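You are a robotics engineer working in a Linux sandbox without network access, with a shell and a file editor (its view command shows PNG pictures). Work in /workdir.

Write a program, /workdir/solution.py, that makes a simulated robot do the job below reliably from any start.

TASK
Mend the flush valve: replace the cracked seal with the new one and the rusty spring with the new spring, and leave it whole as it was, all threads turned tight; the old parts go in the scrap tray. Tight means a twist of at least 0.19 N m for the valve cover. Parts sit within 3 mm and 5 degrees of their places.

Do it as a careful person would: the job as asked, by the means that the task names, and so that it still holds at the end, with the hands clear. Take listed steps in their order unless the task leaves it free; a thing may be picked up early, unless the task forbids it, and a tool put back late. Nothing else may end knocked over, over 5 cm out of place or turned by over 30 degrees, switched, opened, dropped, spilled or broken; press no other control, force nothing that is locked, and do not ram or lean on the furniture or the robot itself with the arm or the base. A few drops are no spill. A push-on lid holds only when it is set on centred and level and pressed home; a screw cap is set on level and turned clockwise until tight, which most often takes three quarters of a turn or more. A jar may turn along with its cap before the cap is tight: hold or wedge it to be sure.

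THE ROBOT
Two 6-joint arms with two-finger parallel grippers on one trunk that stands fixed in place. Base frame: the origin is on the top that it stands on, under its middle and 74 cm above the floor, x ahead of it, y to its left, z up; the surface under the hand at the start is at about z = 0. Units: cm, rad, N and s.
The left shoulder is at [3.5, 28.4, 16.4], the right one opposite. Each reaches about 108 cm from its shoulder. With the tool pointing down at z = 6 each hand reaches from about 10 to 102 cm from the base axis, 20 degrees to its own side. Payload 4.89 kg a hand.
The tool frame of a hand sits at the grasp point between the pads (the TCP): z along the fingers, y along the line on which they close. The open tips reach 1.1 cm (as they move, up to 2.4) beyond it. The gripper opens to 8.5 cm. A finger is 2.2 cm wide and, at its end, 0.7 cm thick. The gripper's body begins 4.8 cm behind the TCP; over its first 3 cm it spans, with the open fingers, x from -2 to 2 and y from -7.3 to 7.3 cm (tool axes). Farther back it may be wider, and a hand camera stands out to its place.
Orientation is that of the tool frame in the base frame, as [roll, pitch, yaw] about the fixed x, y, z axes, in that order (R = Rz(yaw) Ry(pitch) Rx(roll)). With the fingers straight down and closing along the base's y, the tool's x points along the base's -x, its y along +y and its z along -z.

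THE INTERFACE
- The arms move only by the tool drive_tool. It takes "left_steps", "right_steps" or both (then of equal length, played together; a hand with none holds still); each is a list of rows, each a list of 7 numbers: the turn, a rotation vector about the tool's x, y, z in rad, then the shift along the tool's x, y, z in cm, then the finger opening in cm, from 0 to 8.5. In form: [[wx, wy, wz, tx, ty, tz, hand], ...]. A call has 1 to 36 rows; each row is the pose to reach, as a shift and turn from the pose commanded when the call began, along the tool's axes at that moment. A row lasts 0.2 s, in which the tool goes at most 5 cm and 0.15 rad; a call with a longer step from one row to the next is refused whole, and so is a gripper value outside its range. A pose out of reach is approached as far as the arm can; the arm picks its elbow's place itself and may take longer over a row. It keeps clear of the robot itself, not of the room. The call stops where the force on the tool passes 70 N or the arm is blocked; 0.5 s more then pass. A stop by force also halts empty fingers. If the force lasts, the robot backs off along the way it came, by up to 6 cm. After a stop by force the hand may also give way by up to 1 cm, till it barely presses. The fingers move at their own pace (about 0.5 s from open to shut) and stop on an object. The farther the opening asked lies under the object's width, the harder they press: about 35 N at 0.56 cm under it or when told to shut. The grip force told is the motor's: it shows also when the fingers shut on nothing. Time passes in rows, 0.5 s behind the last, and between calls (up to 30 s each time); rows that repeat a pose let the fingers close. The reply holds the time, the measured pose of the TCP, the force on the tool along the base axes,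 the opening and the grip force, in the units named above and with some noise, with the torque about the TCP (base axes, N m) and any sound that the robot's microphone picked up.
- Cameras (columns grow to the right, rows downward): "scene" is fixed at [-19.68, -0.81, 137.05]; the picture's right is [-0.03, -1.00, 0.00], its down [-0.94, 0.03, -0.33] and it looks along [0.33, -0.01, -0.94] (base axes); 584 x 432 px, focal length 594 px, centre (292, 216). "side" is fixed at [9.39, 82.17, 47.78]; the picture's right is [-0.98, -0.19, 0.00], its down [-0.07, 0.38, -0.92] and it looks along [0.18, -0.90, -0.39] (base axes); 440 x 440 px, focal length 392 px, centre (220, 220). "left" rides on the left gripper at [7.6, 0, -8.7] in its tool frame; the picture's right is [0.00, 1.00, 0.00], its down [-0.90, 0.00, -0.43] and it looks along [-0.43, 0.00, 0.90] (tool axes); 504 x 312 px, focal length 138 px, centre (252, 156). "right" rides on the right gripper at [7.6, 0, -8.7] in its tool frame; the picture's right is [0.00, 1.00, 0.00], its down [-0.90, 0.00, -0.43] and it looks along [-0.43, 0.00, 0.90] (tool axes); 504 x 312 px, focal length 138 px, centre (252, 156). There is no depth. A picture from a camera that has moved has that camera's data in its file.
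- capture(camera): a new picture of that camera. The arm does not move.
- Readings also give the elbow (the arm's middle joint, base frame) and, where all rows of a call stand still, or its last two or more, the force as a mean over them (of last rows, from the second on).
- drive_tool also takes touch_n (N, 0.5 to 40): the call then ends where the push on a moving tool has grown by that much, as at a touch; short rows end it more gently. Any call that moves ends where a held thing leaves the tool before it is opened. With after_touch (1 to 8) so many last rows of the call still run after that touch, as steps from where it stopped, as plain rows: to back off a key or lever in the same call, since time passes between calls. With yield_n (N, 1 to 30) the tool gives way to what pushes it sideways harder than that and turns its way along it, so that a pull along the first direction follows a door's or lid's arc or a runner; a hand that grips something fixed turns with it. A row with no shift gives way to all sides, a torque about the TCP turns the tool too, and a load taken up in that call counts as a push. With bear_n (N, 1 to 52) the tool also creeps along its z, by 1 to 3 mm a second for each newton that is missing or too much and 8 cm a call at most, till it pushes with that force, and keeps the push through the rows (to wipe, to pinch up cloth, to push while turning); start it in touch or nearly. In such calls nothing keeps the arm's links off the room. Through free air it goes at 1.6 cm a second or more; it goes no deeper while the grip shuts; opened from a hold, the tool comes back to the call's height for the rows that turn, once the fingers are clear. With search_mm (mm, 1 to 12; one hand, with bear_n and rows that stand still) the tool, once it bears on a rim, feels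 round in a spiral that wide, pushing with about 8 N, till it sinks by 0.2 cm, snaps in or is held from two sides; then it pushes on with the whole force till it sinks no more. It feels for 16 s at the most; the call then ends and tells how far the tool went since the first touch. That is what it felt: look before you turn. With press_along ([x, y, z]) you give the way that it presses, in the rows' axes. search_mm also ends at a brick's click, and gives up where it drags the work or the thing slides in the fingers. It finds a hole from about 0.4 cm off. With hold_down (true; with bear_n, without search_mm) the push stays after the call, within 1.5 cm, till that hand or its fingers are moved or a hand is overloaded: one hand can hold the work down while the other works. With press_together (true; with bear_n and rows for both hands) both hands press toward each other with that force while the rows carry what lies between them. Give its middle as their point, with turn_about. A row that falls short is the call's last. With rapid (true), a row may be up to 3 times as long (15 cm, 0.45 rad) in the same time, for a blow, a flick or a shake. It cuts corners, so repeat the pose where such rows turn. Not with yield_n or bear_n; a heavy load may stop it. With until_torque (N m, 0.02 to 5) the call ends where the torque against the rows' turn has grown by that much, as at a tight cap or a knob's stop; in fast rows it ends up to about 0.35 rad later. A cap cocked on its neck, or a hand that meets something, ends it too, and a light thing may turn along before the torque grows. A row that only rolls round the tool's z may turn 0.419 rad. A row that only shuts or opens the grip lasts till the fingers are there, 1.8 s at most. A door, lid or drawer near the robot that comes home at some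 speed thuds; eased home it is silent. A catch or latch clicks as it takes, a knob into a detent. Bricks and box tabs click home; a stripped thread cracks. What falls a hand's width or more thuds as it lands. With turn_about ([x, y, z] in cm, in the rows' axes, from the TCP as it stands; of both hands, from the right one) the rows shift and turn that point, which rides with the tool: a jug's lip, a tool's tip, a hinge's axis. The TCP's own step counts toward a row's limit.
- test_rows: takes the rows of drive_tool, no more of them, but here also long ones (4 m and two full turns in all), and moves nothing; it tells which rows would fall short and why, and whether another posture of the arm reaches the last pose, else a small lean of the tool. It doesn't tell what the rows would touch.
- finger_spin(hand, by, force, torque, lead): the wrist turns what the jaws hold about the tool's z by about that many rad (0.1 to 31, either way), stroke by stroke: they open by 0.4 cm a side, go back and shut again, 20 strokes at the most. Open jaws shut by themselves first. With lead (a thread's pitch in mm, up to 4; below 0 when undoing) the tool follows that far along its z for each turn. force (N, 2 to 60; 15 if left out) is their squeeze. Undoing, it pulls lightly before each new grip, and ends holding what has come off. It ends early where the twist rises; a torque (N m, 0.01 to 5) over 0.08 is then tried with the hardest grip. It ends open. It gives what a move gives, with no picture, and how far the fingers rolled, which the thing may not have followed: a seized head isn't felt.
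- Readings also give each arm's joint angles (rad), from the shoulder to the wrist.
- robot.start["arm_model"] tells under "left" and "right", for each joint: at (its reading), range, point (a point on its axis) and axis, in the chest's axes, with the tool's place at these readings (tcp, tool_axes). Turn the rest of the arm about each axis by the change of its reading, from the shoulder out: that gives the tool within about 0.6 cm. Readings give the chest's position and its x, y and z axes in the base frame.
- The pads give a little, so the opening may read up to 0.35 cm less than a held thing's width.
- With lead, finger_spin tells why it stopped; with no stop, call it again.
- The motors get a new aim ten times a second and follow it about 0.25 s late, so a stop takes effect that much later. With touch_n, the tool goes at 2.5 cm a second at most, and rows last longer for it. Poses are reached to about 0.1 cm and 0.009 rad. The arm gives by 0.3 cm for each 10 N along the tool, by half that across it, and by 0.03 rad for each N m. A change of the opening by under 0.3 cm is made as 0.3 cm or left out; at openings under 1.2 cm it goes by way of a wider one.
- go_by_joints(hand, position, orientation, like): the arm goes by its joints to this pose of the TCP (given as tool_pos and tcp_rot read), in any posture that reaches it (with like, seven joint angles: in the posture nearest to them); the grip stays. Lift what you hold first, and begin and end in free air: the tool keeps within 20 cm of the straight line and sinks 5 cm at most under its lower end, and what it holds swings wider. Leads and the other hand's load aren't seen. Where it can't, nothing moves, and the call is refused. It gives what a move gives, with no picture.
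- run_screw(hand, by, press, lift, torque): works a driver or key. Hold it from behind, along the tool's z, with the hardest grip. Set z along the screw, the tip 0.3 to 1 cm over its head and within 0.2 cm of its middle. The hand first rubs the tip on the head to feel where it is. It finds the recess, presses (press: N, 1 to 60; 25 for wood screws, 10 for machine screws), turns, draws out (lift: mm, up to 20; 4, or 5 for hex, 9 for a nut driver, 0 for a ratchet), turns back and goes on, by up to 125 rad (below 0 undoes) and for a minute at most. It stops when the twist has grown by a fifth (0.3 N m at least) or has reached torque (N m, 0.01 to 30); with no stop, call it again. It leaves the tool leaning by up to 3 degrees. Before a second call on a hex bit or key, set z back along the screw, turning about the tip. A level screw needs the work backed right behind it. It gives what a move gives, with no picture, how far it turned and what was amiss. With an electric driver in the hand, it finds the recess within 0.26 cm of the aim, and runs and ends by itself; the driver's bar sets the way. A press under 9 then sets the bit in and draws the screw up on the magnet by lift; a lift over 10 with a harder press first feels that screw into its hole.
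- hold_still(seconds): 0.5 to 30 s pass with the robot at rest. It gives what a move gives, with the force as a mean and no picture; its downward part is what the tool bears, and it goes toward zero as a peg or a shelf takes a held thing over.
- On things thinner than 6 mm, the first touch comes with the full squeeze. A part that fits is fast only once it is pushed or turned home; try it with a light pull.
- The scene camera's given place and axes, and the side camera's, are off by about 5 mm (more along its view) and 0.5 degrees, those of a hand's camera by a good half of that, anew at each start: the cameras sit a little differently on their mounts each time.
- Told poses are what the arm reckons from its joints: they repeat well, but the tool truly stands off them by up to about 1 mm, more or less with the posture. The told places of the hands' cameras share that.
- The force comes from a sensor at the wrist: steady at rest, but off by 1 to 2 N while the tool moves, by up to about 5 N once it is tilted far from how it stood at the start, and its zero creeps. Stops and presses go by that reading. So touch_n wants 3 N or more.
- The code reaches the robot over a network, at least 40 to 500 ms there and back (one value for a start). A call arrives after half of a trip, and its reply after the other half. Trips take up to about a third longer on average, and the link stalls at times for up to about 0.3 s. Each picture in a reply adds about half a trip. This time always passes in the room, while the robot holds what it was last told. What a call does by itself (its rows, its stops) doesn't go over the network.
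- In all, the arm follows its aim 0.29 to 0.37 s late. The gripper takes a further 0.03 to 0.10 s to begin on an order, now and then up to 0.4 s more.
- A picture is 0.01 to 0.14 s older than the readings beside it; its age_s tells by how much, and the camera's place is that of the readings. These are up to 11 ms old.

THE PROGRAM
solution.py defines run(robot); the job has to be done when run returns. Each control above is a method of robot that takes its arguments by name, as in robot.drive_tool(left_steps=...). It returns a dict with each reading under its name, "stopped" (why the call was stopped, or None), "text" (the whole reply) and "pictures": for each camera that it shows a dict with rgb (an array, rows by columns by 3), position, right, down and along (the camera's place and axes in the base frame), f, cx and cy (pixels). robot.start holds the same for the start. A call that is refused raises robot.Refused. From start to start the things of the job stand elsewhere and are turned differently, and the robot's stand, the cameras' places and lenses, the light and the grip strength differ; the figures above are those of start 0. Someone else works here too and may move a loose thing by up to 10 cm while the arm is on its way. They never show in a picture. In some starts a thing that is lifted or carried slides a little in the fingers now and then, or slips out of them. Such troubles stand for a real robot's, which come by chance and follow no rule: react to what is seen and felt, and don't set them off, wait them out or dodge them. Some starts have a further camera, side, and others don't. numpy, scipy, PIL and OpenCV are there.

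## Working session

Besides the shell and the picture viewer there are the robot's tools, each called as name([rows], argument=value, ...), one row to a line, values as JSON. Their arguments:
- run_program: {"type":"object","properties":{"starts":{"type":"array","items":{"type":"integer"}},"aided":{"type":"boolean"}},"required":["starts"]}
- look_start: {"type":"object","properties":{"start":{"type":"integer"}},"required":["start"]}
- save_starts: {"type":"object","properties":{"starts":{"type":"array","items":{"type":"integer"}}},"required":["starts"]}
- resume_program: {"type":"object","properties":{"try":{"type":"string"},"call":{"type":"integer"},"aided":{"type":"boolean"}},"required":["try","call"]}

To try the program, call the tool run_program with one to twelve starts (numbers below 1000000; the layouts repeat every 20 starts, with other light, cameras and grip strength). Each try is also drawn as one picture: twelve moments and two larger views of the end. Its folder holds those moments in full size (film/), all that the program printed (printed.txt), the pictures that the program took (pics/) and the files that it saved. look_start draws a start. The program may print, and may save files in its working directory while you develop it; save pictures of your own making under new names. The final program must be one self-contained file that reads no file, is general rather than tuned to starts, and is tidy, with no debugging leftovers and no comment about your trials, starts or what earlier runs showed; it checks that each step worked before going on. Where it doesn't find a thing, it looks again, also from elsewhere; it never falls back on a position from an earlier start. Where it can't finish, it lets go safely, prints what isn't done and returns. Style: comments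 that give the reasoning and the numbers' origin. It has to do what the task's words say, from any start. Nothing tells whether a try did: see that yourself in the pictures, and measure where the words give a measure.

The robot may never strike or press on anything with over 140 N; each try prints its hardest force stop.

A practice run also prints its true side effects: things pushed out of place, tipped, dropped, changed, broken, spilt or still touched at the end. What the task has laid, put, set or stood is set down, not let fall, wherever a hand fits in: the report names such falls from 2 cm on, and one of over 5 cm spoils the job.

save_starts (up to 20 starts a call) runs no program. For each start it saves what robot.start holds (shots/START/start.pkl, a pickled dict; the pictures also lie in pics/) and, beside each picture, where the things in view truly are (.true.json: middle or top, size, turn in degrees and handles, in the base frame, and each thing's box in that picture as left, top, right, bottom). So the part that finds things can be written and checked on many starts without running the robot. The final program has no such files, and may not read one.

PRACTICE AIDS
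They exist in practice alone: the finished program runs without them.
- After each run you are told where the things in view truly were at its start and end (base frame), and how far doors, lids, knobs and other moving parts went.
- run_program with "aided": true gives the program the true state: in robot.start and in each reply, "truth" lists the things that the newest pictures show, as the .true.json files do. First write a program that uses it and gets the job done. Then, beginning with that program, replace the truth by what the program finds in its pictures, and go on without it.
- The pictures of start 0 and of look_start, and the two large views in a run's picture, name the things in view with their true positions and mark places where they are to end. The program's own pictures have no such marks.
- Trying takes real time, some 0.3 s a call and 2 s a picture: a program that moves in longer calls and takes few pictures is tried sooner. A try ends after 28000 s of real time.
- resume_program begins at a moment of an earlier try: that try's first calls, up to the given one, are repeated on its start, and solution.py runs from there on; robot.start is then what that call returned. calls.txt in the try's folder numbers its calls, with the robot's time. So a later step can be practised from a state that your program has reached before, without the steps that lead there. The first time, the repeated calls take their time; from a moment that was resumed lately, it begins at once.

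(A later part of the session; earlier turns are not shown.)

View /workdir/pics/all_scene0.png

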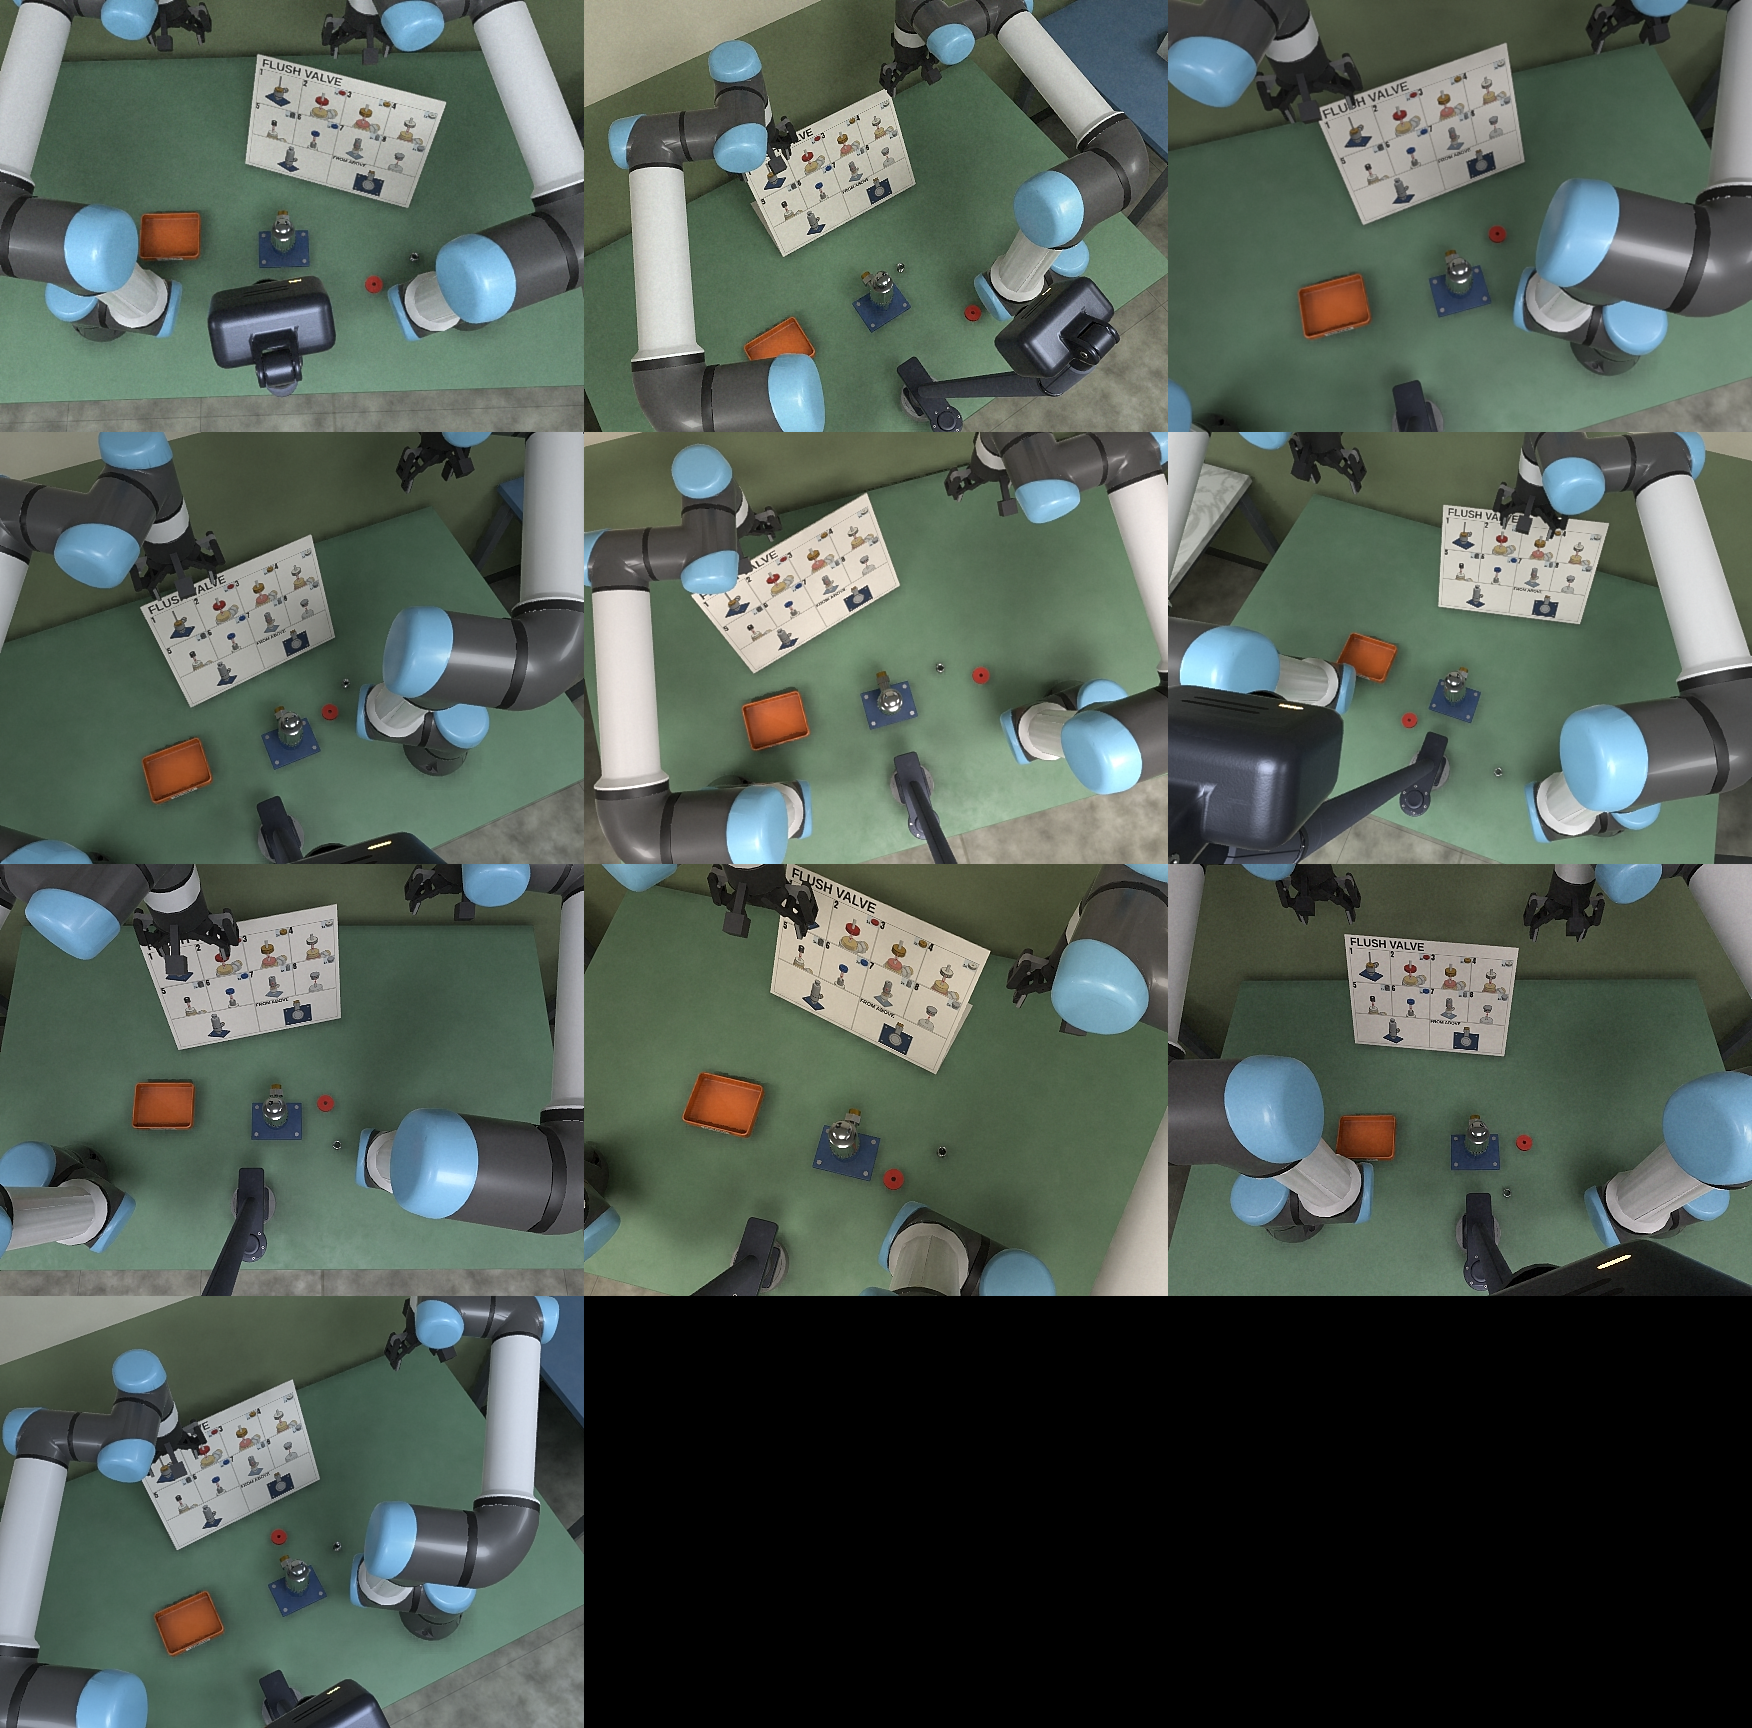

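View /workdir/pics/all_scene1.png

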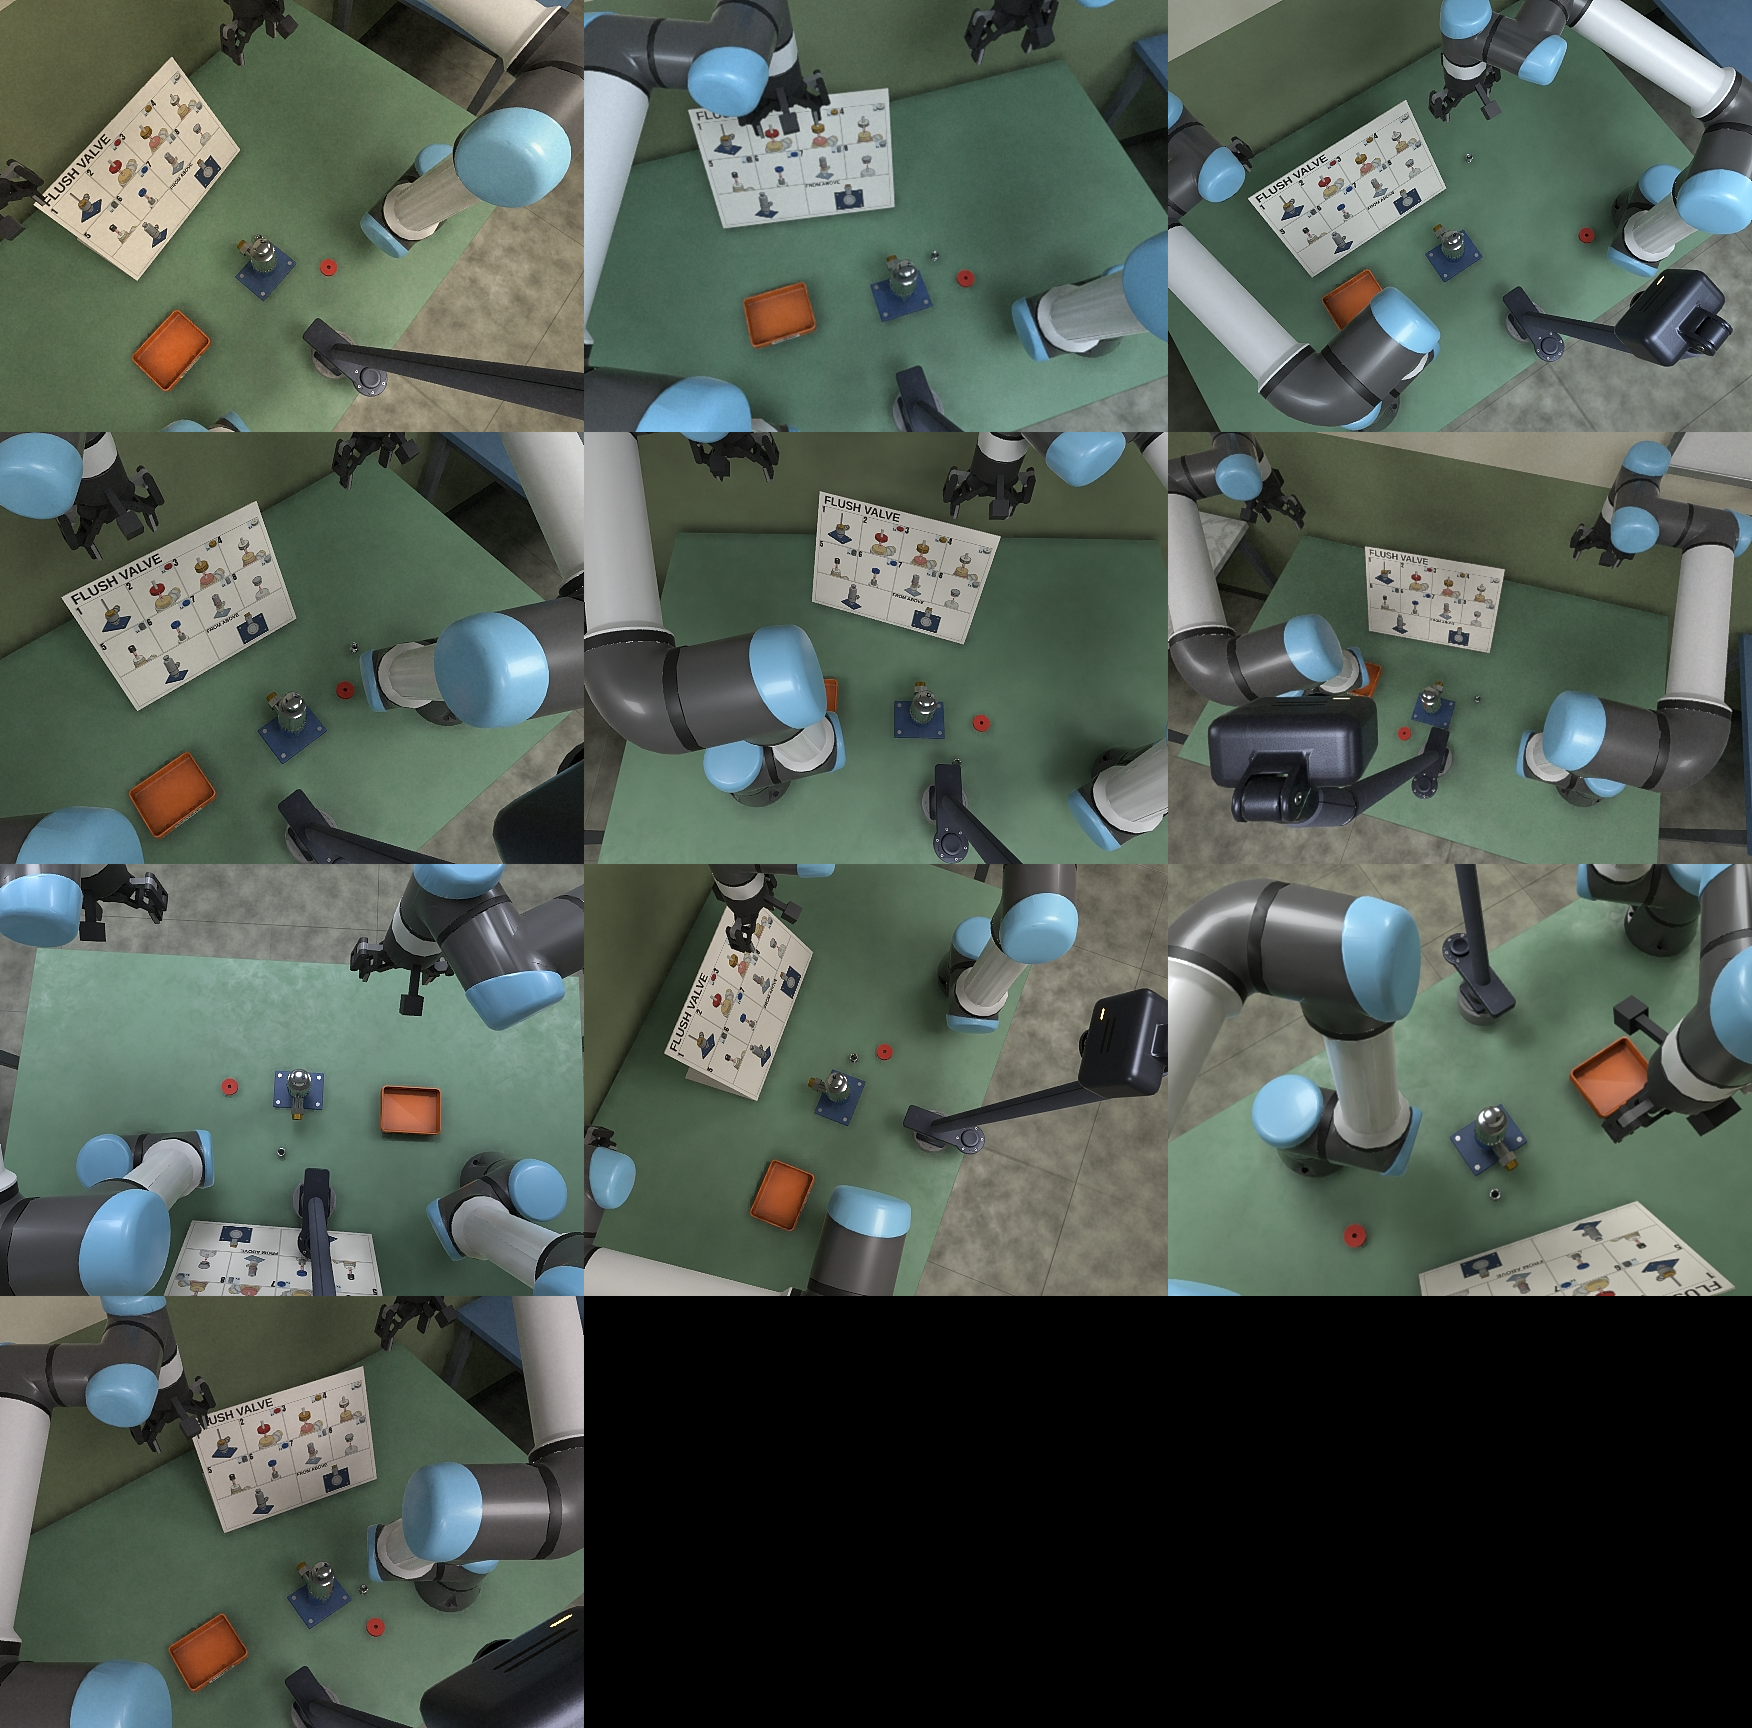

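```bash
mkdir -p /workdir/dev; cd /workdir; cat > dev/base.py <<'EOF'
import numpy as np, pickle
from scipy.spatial.transform import Rotation as Rot
from PIL import Image
np.set_printoptions(precision=3, suppress=True, linewidth=160)
DOWN = np.diag([-1.0, 1.0, -1.0])
def Rz(a): return Rot.from_euler('z', a).as_matrix()
def Ry(a): return Rot.from_euler('y', a).as_matrix()
def down(yaw=0.0, tilt=0.0):
    return Rz(yaw) @ Ry(-tilt) @ DOWN
class Arm:
    def __init__(s, robot, side):
        s.r, s.side = robot, side
        s.take(robot.start); s.gapc = s.gap if robot.start[side+'_gripper_force']<2 else 0
        s.n=0
    def take(s, o):
        s.o = o
        s.p = np.array(o[s.side+'_tool_pos']); s.R = Rot.from_euler('xyz', o[s.side+'_tcp_rot']).as_matrix()
        s.gap = o[s.side+'_finger_gap']; s.F=np.array(o[s.side+'_wrist_force']); s.T=np.array(o[s.side+'_torque'])
        return o
    def show(s, tag=''):
        o=s.o
        ex={k:v for k,v in o.items() if not k.startswith(('left_','right_','chest')) and k not in('text','pictures','truth','arm_model','time_s') and v is not None}
        print(tag, 't',o['time_s'],'p',s.p,'rot',o[s.side+'_tcp_rot'],'F',s.F,'T',s.T,'gap',s.gap,'gf',o[s.side+'_gripper_force'],ex)
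    def rows(s, rows, **kw):
        return s.take(s.r.drive_tool(**{s.side+'_steps': [list(map(float,r)) for r in rows]}, **kw))
    def move(s, p=None, R=None, gap=None, step=4.0, hold=0, **kw):
        p = s.p if p is None else np.array(p,float); R = s.R if R is None else R
        if gap is not None: s.gapc = gap
        while True:
            d = s.R.T @ (p - s.p); w = Rot.from_matrix(s.R.T @ R).as_rotvec()
            n = max(1, int(np.ceil(np.linalg.norm(d)/step)), int(np.ceil(np.linalg.norm(w)/0.14)))
            m = min(n,36-hold)
            rows=[[*(w*k/n), *(d*k/n), s.gapc] for k in range(1, m+1)]
            o = s.rows(rows+[rows[-1]]*hold, **kw)
            if m==n or o['stopped']: return o
    def grip(s, gap):
        s.gapc=gap
        return s.rows([[0,0,0,0,0,0,gap]]*2)
    def snap(s, name, cam=None):
        cam=cam or s.side
        o = s.r.capture(camera=cam); p=o['pictures'][cam]
        pickle.dump(dict(p, truth=o.get('truth'), tp=s.p, tR=s.R), open(name+'.pkl','wb')); Image.fromarray(p['rgb']).save(name+'.png')
        return o
def truth(o):
    return {t['name']:t for t in (o['truth']['things'] if isinstance(o['truth'],dict) else o['truth'])}
EOF
cat > dev/e1.py <<'EOF'
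def run(robot):
    print(robot.start['truth'])
    print([a for a in dir(robot) if not a.startswith('_')])
    T=truth(robot.start)
    a=Arm(robot,'right')
    L=T['leaflet']; c=np.array(L['centre']); yaw=np.radians(L['yaw']+90)
    fwd=Rz(yaw)@[1,0,0]; lat=Rz(yaw)@[0,1,0]
    up=fwd*0.58+np.array([0,0,.81]); nrm=-fwd*.81+np.array([0,0,.58])
    R=down(yaw,np.radians(22))
    i=0
    for v,us in ((6,(-15,-5,5,15)),(-2.5,(15,5,-5,-15))):
        for u in us:
            cam=c+lat*u+up*(v+1)+nrm*14.5
            p=cam-R@[7.6,0,-8.7]
            o=a.move(p,R); a.show(i)
            if i==0: print(o['text'], list(o['pictures']))
            a.snap(f'leaf{i}'); i+=1
    a.move(a.p+[0,0,15])
EOF
cat dev/base.py dev/e1.py > solution.py
```

```text
(no output)
```

run_program(starts=[1], aided=true)

```text
start 1: the program crashed; ended at 0 s after 1 calls; force stops 0; side effects: none; picture: runs/002_start1/film.png
truly, at the start (base frame, cm): new seal middle [10.0, -22.8, 0.5], turned 114.0 degrees; new spring middle [29.9, -14.7, 1.0], turned 59.0 degrees; valve cover middle [24.3, -5.0, 11.5], turned -90.0 degrees; push button middle [24.3, -5.0, 17.6], turned -90.0 degrees; scrap top [27.8, 22.0, 0.4], turned -90.0 degrees; leaflet middle [58.8, -12.0, 13.3], turned -91.0 degrees
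truly, at the end (base frame, cm): new seal middle [10.0, -22.8, 0.5], turned 114.0 degrees; new spring middle [29.9, -14.7, 1.0], turned 59.0 degrees; valve cover middle [24.3, -5.0, 11.5], turned -90.0 degrees; push button middle [24.3, -5.0, 17.6], turned -90.0 degrees; scrap top [27.8, 22.0, 0.4], turned -90.0 degrees; leaflet middle [58.8, -12.0, 13.3], turned -91.0 degrees
[{'name': 'new seal', 'centre': [10.0, -22.8, 0.5], 'size': [4.0, 3.8, 1.0], 'yaw': 114.0, 'tilt': 0, 'foot_top_z': [0.0, 1.0]}, {'name': 'new spring', 'centre': [29.9, -14.7, 1.0], 'size': [1.9, 1.8, 2.0], 'yaw': 59.0, 'tilt': 0, 'foot_top_z': [0.0, 2.0]}, {'name': 'valve cover', 'centre': [24.3, -5.0, 11.5], 'size': [5.6, 5.5, 8.3], 'yaw': -90.0, 'tilt': 0, 'foot_top_z': [7.3, 15.6]}, {'name': 'push button', 'centre': [24.3, -5.0, 17.6], 'size': [3.4, 3.4, 2.3], 'yaw': -90.0, 'tilt': 0, 'foot_top_z': [16.5, 18.8]}, {'name': 'scrap', 'top': [27.8, 22.0, 0.4], 'size': [13.4, 10.4], 'yaw': -90.0}, {'name': 'leaflet', 'centre': [58.8, -12.0, 13.3], 'size': [42.0, 19.3, 26.5], 'yaw': -91.0, 'tilt': 0, 'foot_top_z': [0.0, 26.5]}]
['Refused', 'start']
Traceback (most recent call last):
  File "solution.py", line 60, in run
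    o=a.move(p,R); a.show(i)
  File "solution.py", line 34, in move
    o = s.rows(rows+[rows[-1]]*hold, **kw)
  File "solution.py", line 25, in rows
    return s.take(s.r.drive_tool(**{s.side+'_steps': [list(map(float,r)) for r in rows]}, **kw))
                  ~~~~~~~~~~~~~~^^^^^^^^^^^^^^^^^^^^^^^^^^^^^^^^^^^^^^^^^^^^^^^^^^^^^^^^^^^^^^^
Refused: 8.53 is not a number from 0 to 8.5
```

```bash
cd /workdir; sed -i "s/s.gapc = s.gap if robot/s.gapc = min(8.5,max(0,s.gap)) if robot/" dev/base.py; cat dev/base.py dev/e1.py > solution.py
```

```text
(no output)
```

run_program(starts=[1], aided=true)

```text
start 1: the program ran to its end; ended at 14 s after 17 calls; force stops 0; side effects: none; picture: runs/003_start1/film.png
truly, at the start (base frame, cm): new seal middle [10.0, -22.8, 0.5], turned 114.0 degrees; new spring middle [29.9, -14.7, 1.0], turned 59.0 degrees; valve cover middle [24.3, -5.0, 11.5], turned -90.0 degrees; push button middle [24.3, -5.0, 17.6], turned -90.0 degrees; scrap top [27.8, 22.0, 0.4], turned -90.0 degrees; leaflet middle [58.8, -12.0, 13.3], turned -91.0 degrees
truly, at the end (base frame, cm): new seal middle [10.0, -22.8, 0.5], turned 114.0 degrees; new spring middle [29.9, -14.7, 1.0], turned 59.0 degrees; valve cover middle [24.3, -5.0, 11.5], turned -90.0 degrees; push button middle [24.3, -5.0, 17.6], turned -90.0 degrees; scrap top [27.8, 22.0, 0.4], turned -90.0 degrees; leaflet middle [60.9, -11.5, 13.3], turned -89.0 degrees
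1.7 p [ 61.04 -27.01  22.19] rot [-3.141, 0.382, 3.123] F [-0.5  0.4  1.1] T [-0.06  0.02 -0.03] gap 8.53 gf 0.1 {"right joints allow a turn about the tool's z of": [2.967, -2.967]}
time_s: 1.7
left_tool_pos: [46.85, 7.55, 46.44]
left_tcp_rot: [-3.142, 0.0, -3.14]
left_wrist_force: [-0.2, 0.0, 0.0]
left_torque: [-0.01, -0.04, 0.0]
left_finger_gap: 8.53
left_gripper_force: 0.0
left_joint angles: [0.447, 0.103, 0.0, 1.157, 1.26, 1.571, 0.449]
left_elbow: [9.72, 39.52, 58.71]
right_tool_pos: [61.04, -27.01, 22.19]
right_tcp_rot: [-3.141, 0.382, 3.123]
right_wrist_force: [-0.5, 0.4, 1.1]
right_torque: [-0.06, 0.02, -0.03]
right_finger_gap: 8.53
right_gripper_force: 0.1
right_joint angles: [0.038, 0.058, 0.0, 1.988, 2.426, 1.592, 0.054]
right_elbow: [8.4, -41.18, 58.8]
right joints allow a turn about the tool's z of: [2.967, -2.967]
chest position: [-0.01, 0.02, 16.39]
chest axes: [[1.0, 0.0, 0.0], [0.0, 1.0, 0.0], [0.0, 0.0, 1.0]] []
1 t 3.3 p [ 61.38 -17.06  22.17] rot [-3.14, 0.384, 3.122] F [0.2 0.3 1.1] T [-0.03  0.11 -0.06] gap 8.53 gf 0.0 {"right joints allow a turn about the tool's z of": [2.793, -3.142]}
2 t 5.0 p [61.49 -7.03 22.15] rot [3.136, 0.388, 3.128] F [-0.3  0.7  0.9] T [-0.09  0.03 -0.05] gap 8.53 gf 0.0 {"right joints allow a turn about the tool's z of": [2.618, -3.316]}
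3 t 6.5 p [61.64 -0.28 22.19] rot [-3.14, 0.382, 3.129] F [-0.2 -0.2  1. ] T [0.01 0.04 0.  ] gap 8.53 gf 0.1 {'right hand out of reach, approached as far as the arm can': 'row 3 (row 3: the arm would meet the other arm; short by 3.2 cm and 0.0 rad)', "right joints allow a turn about the tool's z of": [2.443, -3.491]}
4 t 7.7 p [61.65 -0.28 22.18] rot [-3.142, 0.382, 3.127] F [ 0.1 -0.2  1. ] T [0.01 0.07 0.  ] gap 8.53 gf 0.0 {'right hand out of reach, approached as far as the arm can': 'row 1 (row 1: the arm would meet the other arm; short by 3.0 cm and 0.0 rad)', "right joints allow a turn about the tool's z of": [2.443, -3.491]}
5 t 9.3 p [56.57 -7.01 15.34] rot [3.14, 0.384, 3.119] F [-0.4  0.1  1. ] T [-0.03  0.03 -0.03] gap 8.53 gf 0.0 {"right joints allow a turn about the tool's z of": [2.618, -3.491]}
6 t 10.8 p [ 56.36 -16.9   15.23] rot [3.14, 0.382, 3.121] F [-0.2  0.3  1.1] T [-0.04  0.07 -0.04] gap 8.53 gf 0.0 {"right joints allow a turn about the tool's z of": [2.793, -3.316]}
7 t 12.4 p [ 56.27 -26.94  15.33] rot [3.14, 0.382, 3.129] F [-0.2  0.3  0.8] T [-0.04  0.04 -0.06] gap 8.53 gf 0.0 {"right joints allow a turn about the tool's z of": [2.967, -2.967]}
```

```bash
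cd /workdir; ls runs/003_start1 runs/003_start1/*/; cat runs/003_start1/calls.txt | cut -c1-200; cat > dev/mont.py <<'EOF'
import sys,numpy as np
from PIL import Image, ImageDraw
# mont.py out cols scale [crop l,t,r,b|-] files...
out,cols,sc,crop=sys.argv[1],int(sys.argv[2]),float(sys.argv[3]),sys.argv[4]
ims=[]
for f in sys.argv[5:]:
    im=Image.open(f).convert('RGB')
    if crop!='-': im=im.crop(tuple(map(int,crop.split(','))))
    im=im.resize((int(im.width*sc),int(im.height*sc)),Image.BICUBIC)
    ImageDraw.Draw(im).text((3,3),'/'.join(f.split('/')[-2:])[-34:-4],fill=(255,255,0))
    ims.append(im)
w=max(i.width for i in ims);h=max(i.height for i in ims)
M=Image.new('RGB',(w*cols,h*((len(ims)+cols-1)//cols)))
for k,i in enumerate(ims): M.paste(i,(k%cols*w,k//cols*h))
M.save(out)
EOF
python3 dev/mont.py pics/m.png 2 2.2 60,0,444,230 runs/003_start1/leaf[0-3].png runs/003_start1/leaf[5-6].png
```

```text
runs/003_start1:
calls.txt
film
film.png
leaf0.pkl
leaf0.png
leaf1.pkl
leaf1.png
leaf2.pkl
leaf2.png
leaf3.pkl
leaf3.png
leaf4.pkl
leaf4.png
leaf5.pkl
leaf5.png
leaf6.pkl
leaf6.png
leaf7.pkl
leaf7.png
pics
printed.txt
solution.py

runs/003_start1/film/:
00_0s.png
01_0s.png
02_5s.png
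03_5s.png
04_5s.png
05_5s.png
06_11s.png
07_11s.png
08_11s.png
09_11s.png
10_14s.png
11_14s.png

runs/003_start1/pics/:
000_left.json
000_left.png
000_right.json
000_right.png
000_scene.json
000_scene.png
000_side.json
000_side.png
002_right.json
002_right.png
004_right.json
004_right.png
006_right.json
006_right.png
009_right.json
009_right.png
011_right.json
011_right.png
013_right.json
013_right.png
016_right.json
016_right.png
018_right.json
018_right.png
1 1.7 s drive_tool
2 1.8 s capture
3 3.3 s drive_tool
4 3.4 s capture
5 5.0 s drive_tool
6 5.1 s capture
7 6.5 s drive_tool
8 6.6 s capture
9 7.7 s drive_tool
10 7.8 s capture
11 9.3 s drive_tool
12 9.4 s capture
13 10.8 s drive_tool
14 11.0 s capture
15 12.4 s drive_tool
16 12.5 s capture
17 14.2 s drive_tool
```

View /workdir/pics/m.png

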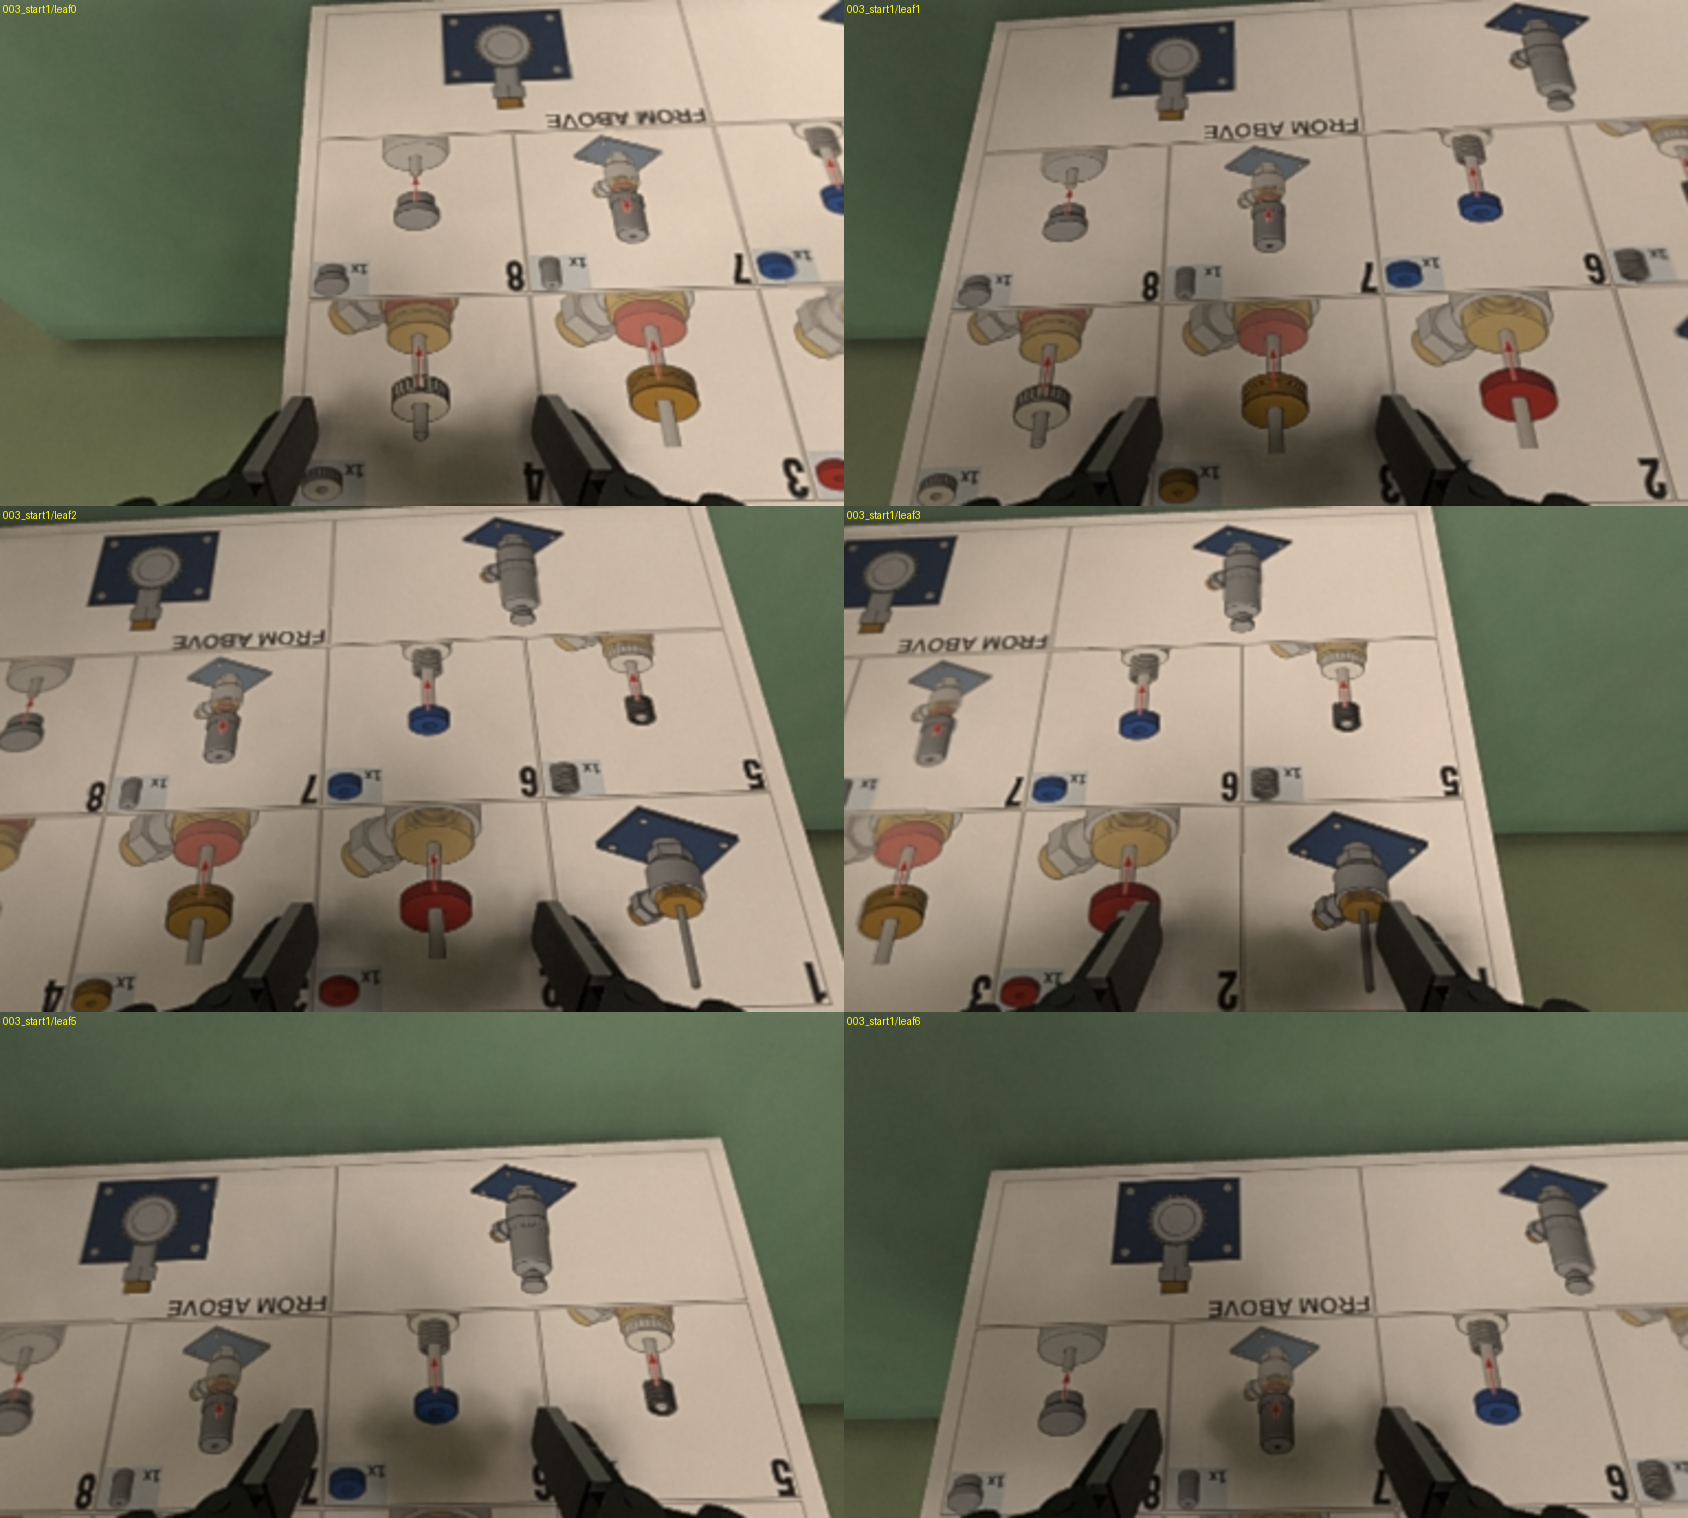

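```bash
cd /workdir; python3 - <<'EOF'
s=open('dev/base.py').read()
s=s.replace("and v is not None}","and v is not None and 'joints allow' not in k}")
s+='''
def tr(o,names=None):
    for t in o['truth']:
        if t['name'] in ('leaflet','scrap'): continue
        if names and not any(n in t['name'] for n in names): continue
        print('     ',t['name'],t.get('centre'),t['size'],'yaw',t['yaw'],'tilt',t.get('tilt'),t.get('foot_top_z'),{k:v for k,v in t.items() if k not in ('name','centre','size','yaw','tilt','foot_top_z','box')})
'''
open('dev/base.py','w').write(s)
EOF
cat > dev/e2.py <<'EOF'
def run(robot):
    T=truth(robot.start)
    l=Arm(robot,'left'); l.move([45,35,45])
    a=Arm(robot,'right')
    v=np.array(T['valve cover']['centre'])*[1,1,0]
    a.move(v+[0,0,32],down()); a.show('above'); a.snap('v0')
    a.move(v+[0,0,23],down()); a.snap('v1')
    a.move(v+[0,0,18.6],down()); a.snap('v2')
    a.grip(0); a.show('grip'); o=a.snap('v3'); tr(o)
    for k in range(8):
        a.rows([[0,0,0,0,0,-0.25,0]]*3); a.show('pull'); tr(a.o,['button'])
    a.move(v+[0,0,24],down()); a.show('up'); o=a.snap('v4'); tr(o)
    a.snap('s0','side')
EOF
cat dev/base.py dev/e2.py > solution.py
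```

```text
(no output)
```

run_program(starts=[1], aided=true)

```text
start 1: the program ran to its end; ended at 23 s after 20 calls; force stops 0; side effects: fv knob is still touched; picture: runs/004_start1/film.png
truly, at the start (base frame, cm): new seal middle [10.0, -22.8, 0.5], turned 114.0 degrees; new spring middle [29.9, -14.7, 1.0], turned 59.0 degrees; valve cover middle [24.3, -5.0, 11.5], turned -90.0 degrees; push button middle [24.3, -5.0, 17.6], turned -90.0 degrees; scrap top [27.8, 22.0, 0.4], turned -90.0 degrees; leaflet middle [58.8, -12.0, 13.3], turned -91.0 degrees
truly, at the end (base frame, cm): new seal middle [10.0, -22.8, 0.5], turned 114.0 degrees; new spring middle [29.9, -14.7, 1.0], turned 59.0 degrees; valve cover middle [24.3, -5.0, 11.5], turned -90.0 degrees; push button middle [24.3, -5.0, 23.0], turned -90.0 degrees; scrap top [27.8, 22.0, 0.4], turned -90.0 degrees; scrap tray middle [27.8, 22.0, 1.5], turned -90.0 degrees; leaflet middle [58.8, -12.0, 13.3], turned -91.0 degrees
8, 2.0] yaw 59.0 tilt 0 [0.0, 2.0] {}
      valve cover [24.3, -5.0, 11.5] [5.6, 5.5, 8.3] yaw -90.0 tilt 0 [7.3, 15.6] {}
      push button [24.3, -5.0, 17.6] [3.4, 3.4, 2.3] yaw -90.0 tilt 0 [16.5, 18.8] {}
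      scrap tray [27.8, 22.0, 1.5] [14.0, 11.0, 3.0] yaw -90.0 tilt 0 [0.0, 3.0] {}
pull t 12.1 p [24.27 -5.   18.64] rot [3.135, 0.0, 3.142] F [-1.9  3.9 -4.7] T [-0.08  0.   -0.01] gap 3.36 gf 21.6 {}
      push button [24.3, -5.0, 17.6] [3.4, 3.4, 2.3] yaw -90.0 tilt 0 [16.5, 18.8] {}
pull t 13.4 p [24.31 -5.01 19.16] rot [3.135, 0.002, 3.142] F [ 0.2  0.7 -0.3] T [-0.05  0.07  0.  ] gap 3.36 gf 21.9 {'heard': 'pop'}
      push button [24.3, -5.0, 18.1] [3.4, 3.4, 2.3] yaw -90.0 tilt 0 [17.0, 19.3] {}
pull t 14.7 p [24.3  -5.03 19.4 ] rot [3.135, 0.002, 3.142] F [ 0.3  0.7 -0.6] T [-0.1   0.05 -0.02] gap 3.36 gf 21.2 {}
      push button [24.3, -5.0, 18.4] [3.4, 3.4, 2.3] yaw -90.0 tilt 0 [17.2, 19.5] {}
pull t 16.0 p [24.3  -5.02 19.6 ] rot [3.135, 0.002, 3.142] F [ 0.2 -0.1 -0.1] T [ 0.01  0.05 -0.01] gap 3.36 gf 21.9 {}
      push button [24.3, -5.0, 18.6] [3.4, 3.4, 2.3] yaw -90.0 tilt 0 [17.4, 19.7] {}
pull t 17.3 p [24.28 -5.01 19.89] rot [3.135, 0.002, 3.142] F [ 0.3  0.4 -0.1] T [-0.07  0.07 -0.02] gap 3.36 gf 22.0 {}
      push button [24.3, -5.0, 18.9] [3.4, 3.4, 2.3] yaw -90.0 tilt 0 [17.7, 20.0] {}
pull t 18.6 p [24.32 -5.02 20.19] rot [3.135, 0.002, 3.142] F [-0.3  0.4 -0.1] T [-0.06 -0.02 -0.02] gap 3.36 gf 21.8 {}
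      push button [24.3, -5.0, 19.2] [3.4, 3.4, 2.3] yaw -90.0 tilt 0 [18.0, 20.3] {}
pull t 19.9 p [24.31 -5.01 20.36] rot [3.135, 0.002, 3.142] F [-0.2  0.8 -0.2] T [-0.12 -0.02 -0.03] gap 3.36 gf 21.2 {}
      push button [24.3, -5.0, 19.3] [3.4, 3.4, 2.3] yaw -90.0 tilt 0 [18.2, 20.5] {}
pull t 21.2 p [24.32 -5.   20.63] rot [3.135, 0.002, 3.142] F [ 0.2  0.4 -0.2] T [-0.06  0.06 -0.01] gap 3.36 gf 22.4 {}
      push button [24.3, -5.0, 19.6] [3.4, 3.4, 2.3] yaw -90.0 tilt 0 [18.5, 20.8] {}
up t 22.1 p [24.28 -5.05 24.03] rot [-3.14, -0.004, -3.142] F [ 0.3  0.7 -0.3] T [-0.13  0.08  0.01] gap 3.36 gf 22.1 {}
      new seal [10.0, -22.8, 0.5] [4.0, 3.8, 1.0] yaw 114.0 tilt 0 [0.0, 1.0] {}
      new spring [29.9, -14.7, 1.0] [1.9, 1.8, 2.0] yaw 59.0 tilt 0 [0.0, 2.0] {}
      valve cover [24.3, -5.0, 11.5] [5.6, 5.5, 8.3] yaw -90.0 tilt 0 [7.3, 15.6] {}
      push button [24.3, -5.1, 23.0] [3.4, 3.4, 2.3] yaw -90.0 tilt 1 [21.8, 24.2] {}
      scrap tray [27.8, 22.0, 1.5] [14.0, 11.0, 3.0] yaw -90.0 tilt 0 [0.0, 3.0] {}
```

```bash
cd /workdir; R=runs/004_start1; head -5 $R/printed.txt; python3 dev/mont.py pics/m.png 2 1.7 - $R/v[0-4].png $R/s0.png; cat $R/calls.txt | tail -3
```

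```text
above t 5.1 p [24.28 -4.97 32.07] rot [-3.14, 0.0, 3.141] F [0.2 0.2 0.1] T [-0.03  0.05  0.02] gap 8.53 gf 0.1 {}
grip t 10.4 p [24.27 -5.   18.64] rot [3.135, 0.002, 3.142] F [-2.8  3.   0.8] T [-0.13  0.05 -0.01] gap 3.36 gf 21.8 {}
      new seal [10.0, -22.8, 0.5] [4.0, 3.8, 1.0] yaw 114.0 tilt 0 [0.0, 1.0] {}
      new spring [29.9, -14.7, 1.0] [1.9, 1.8, 2.0] yaw 59.0 tilt 0 [0.0, 2.0] {}
      valve cover [24.3, -5.0, 11.5] [5.6, 5.5, 8.3] yaw -90.0 tilt 0 [7.3, 15.6] {}
18 22.1 s drive_tool
19 22.3 s capture
20 22.5 s capture
```

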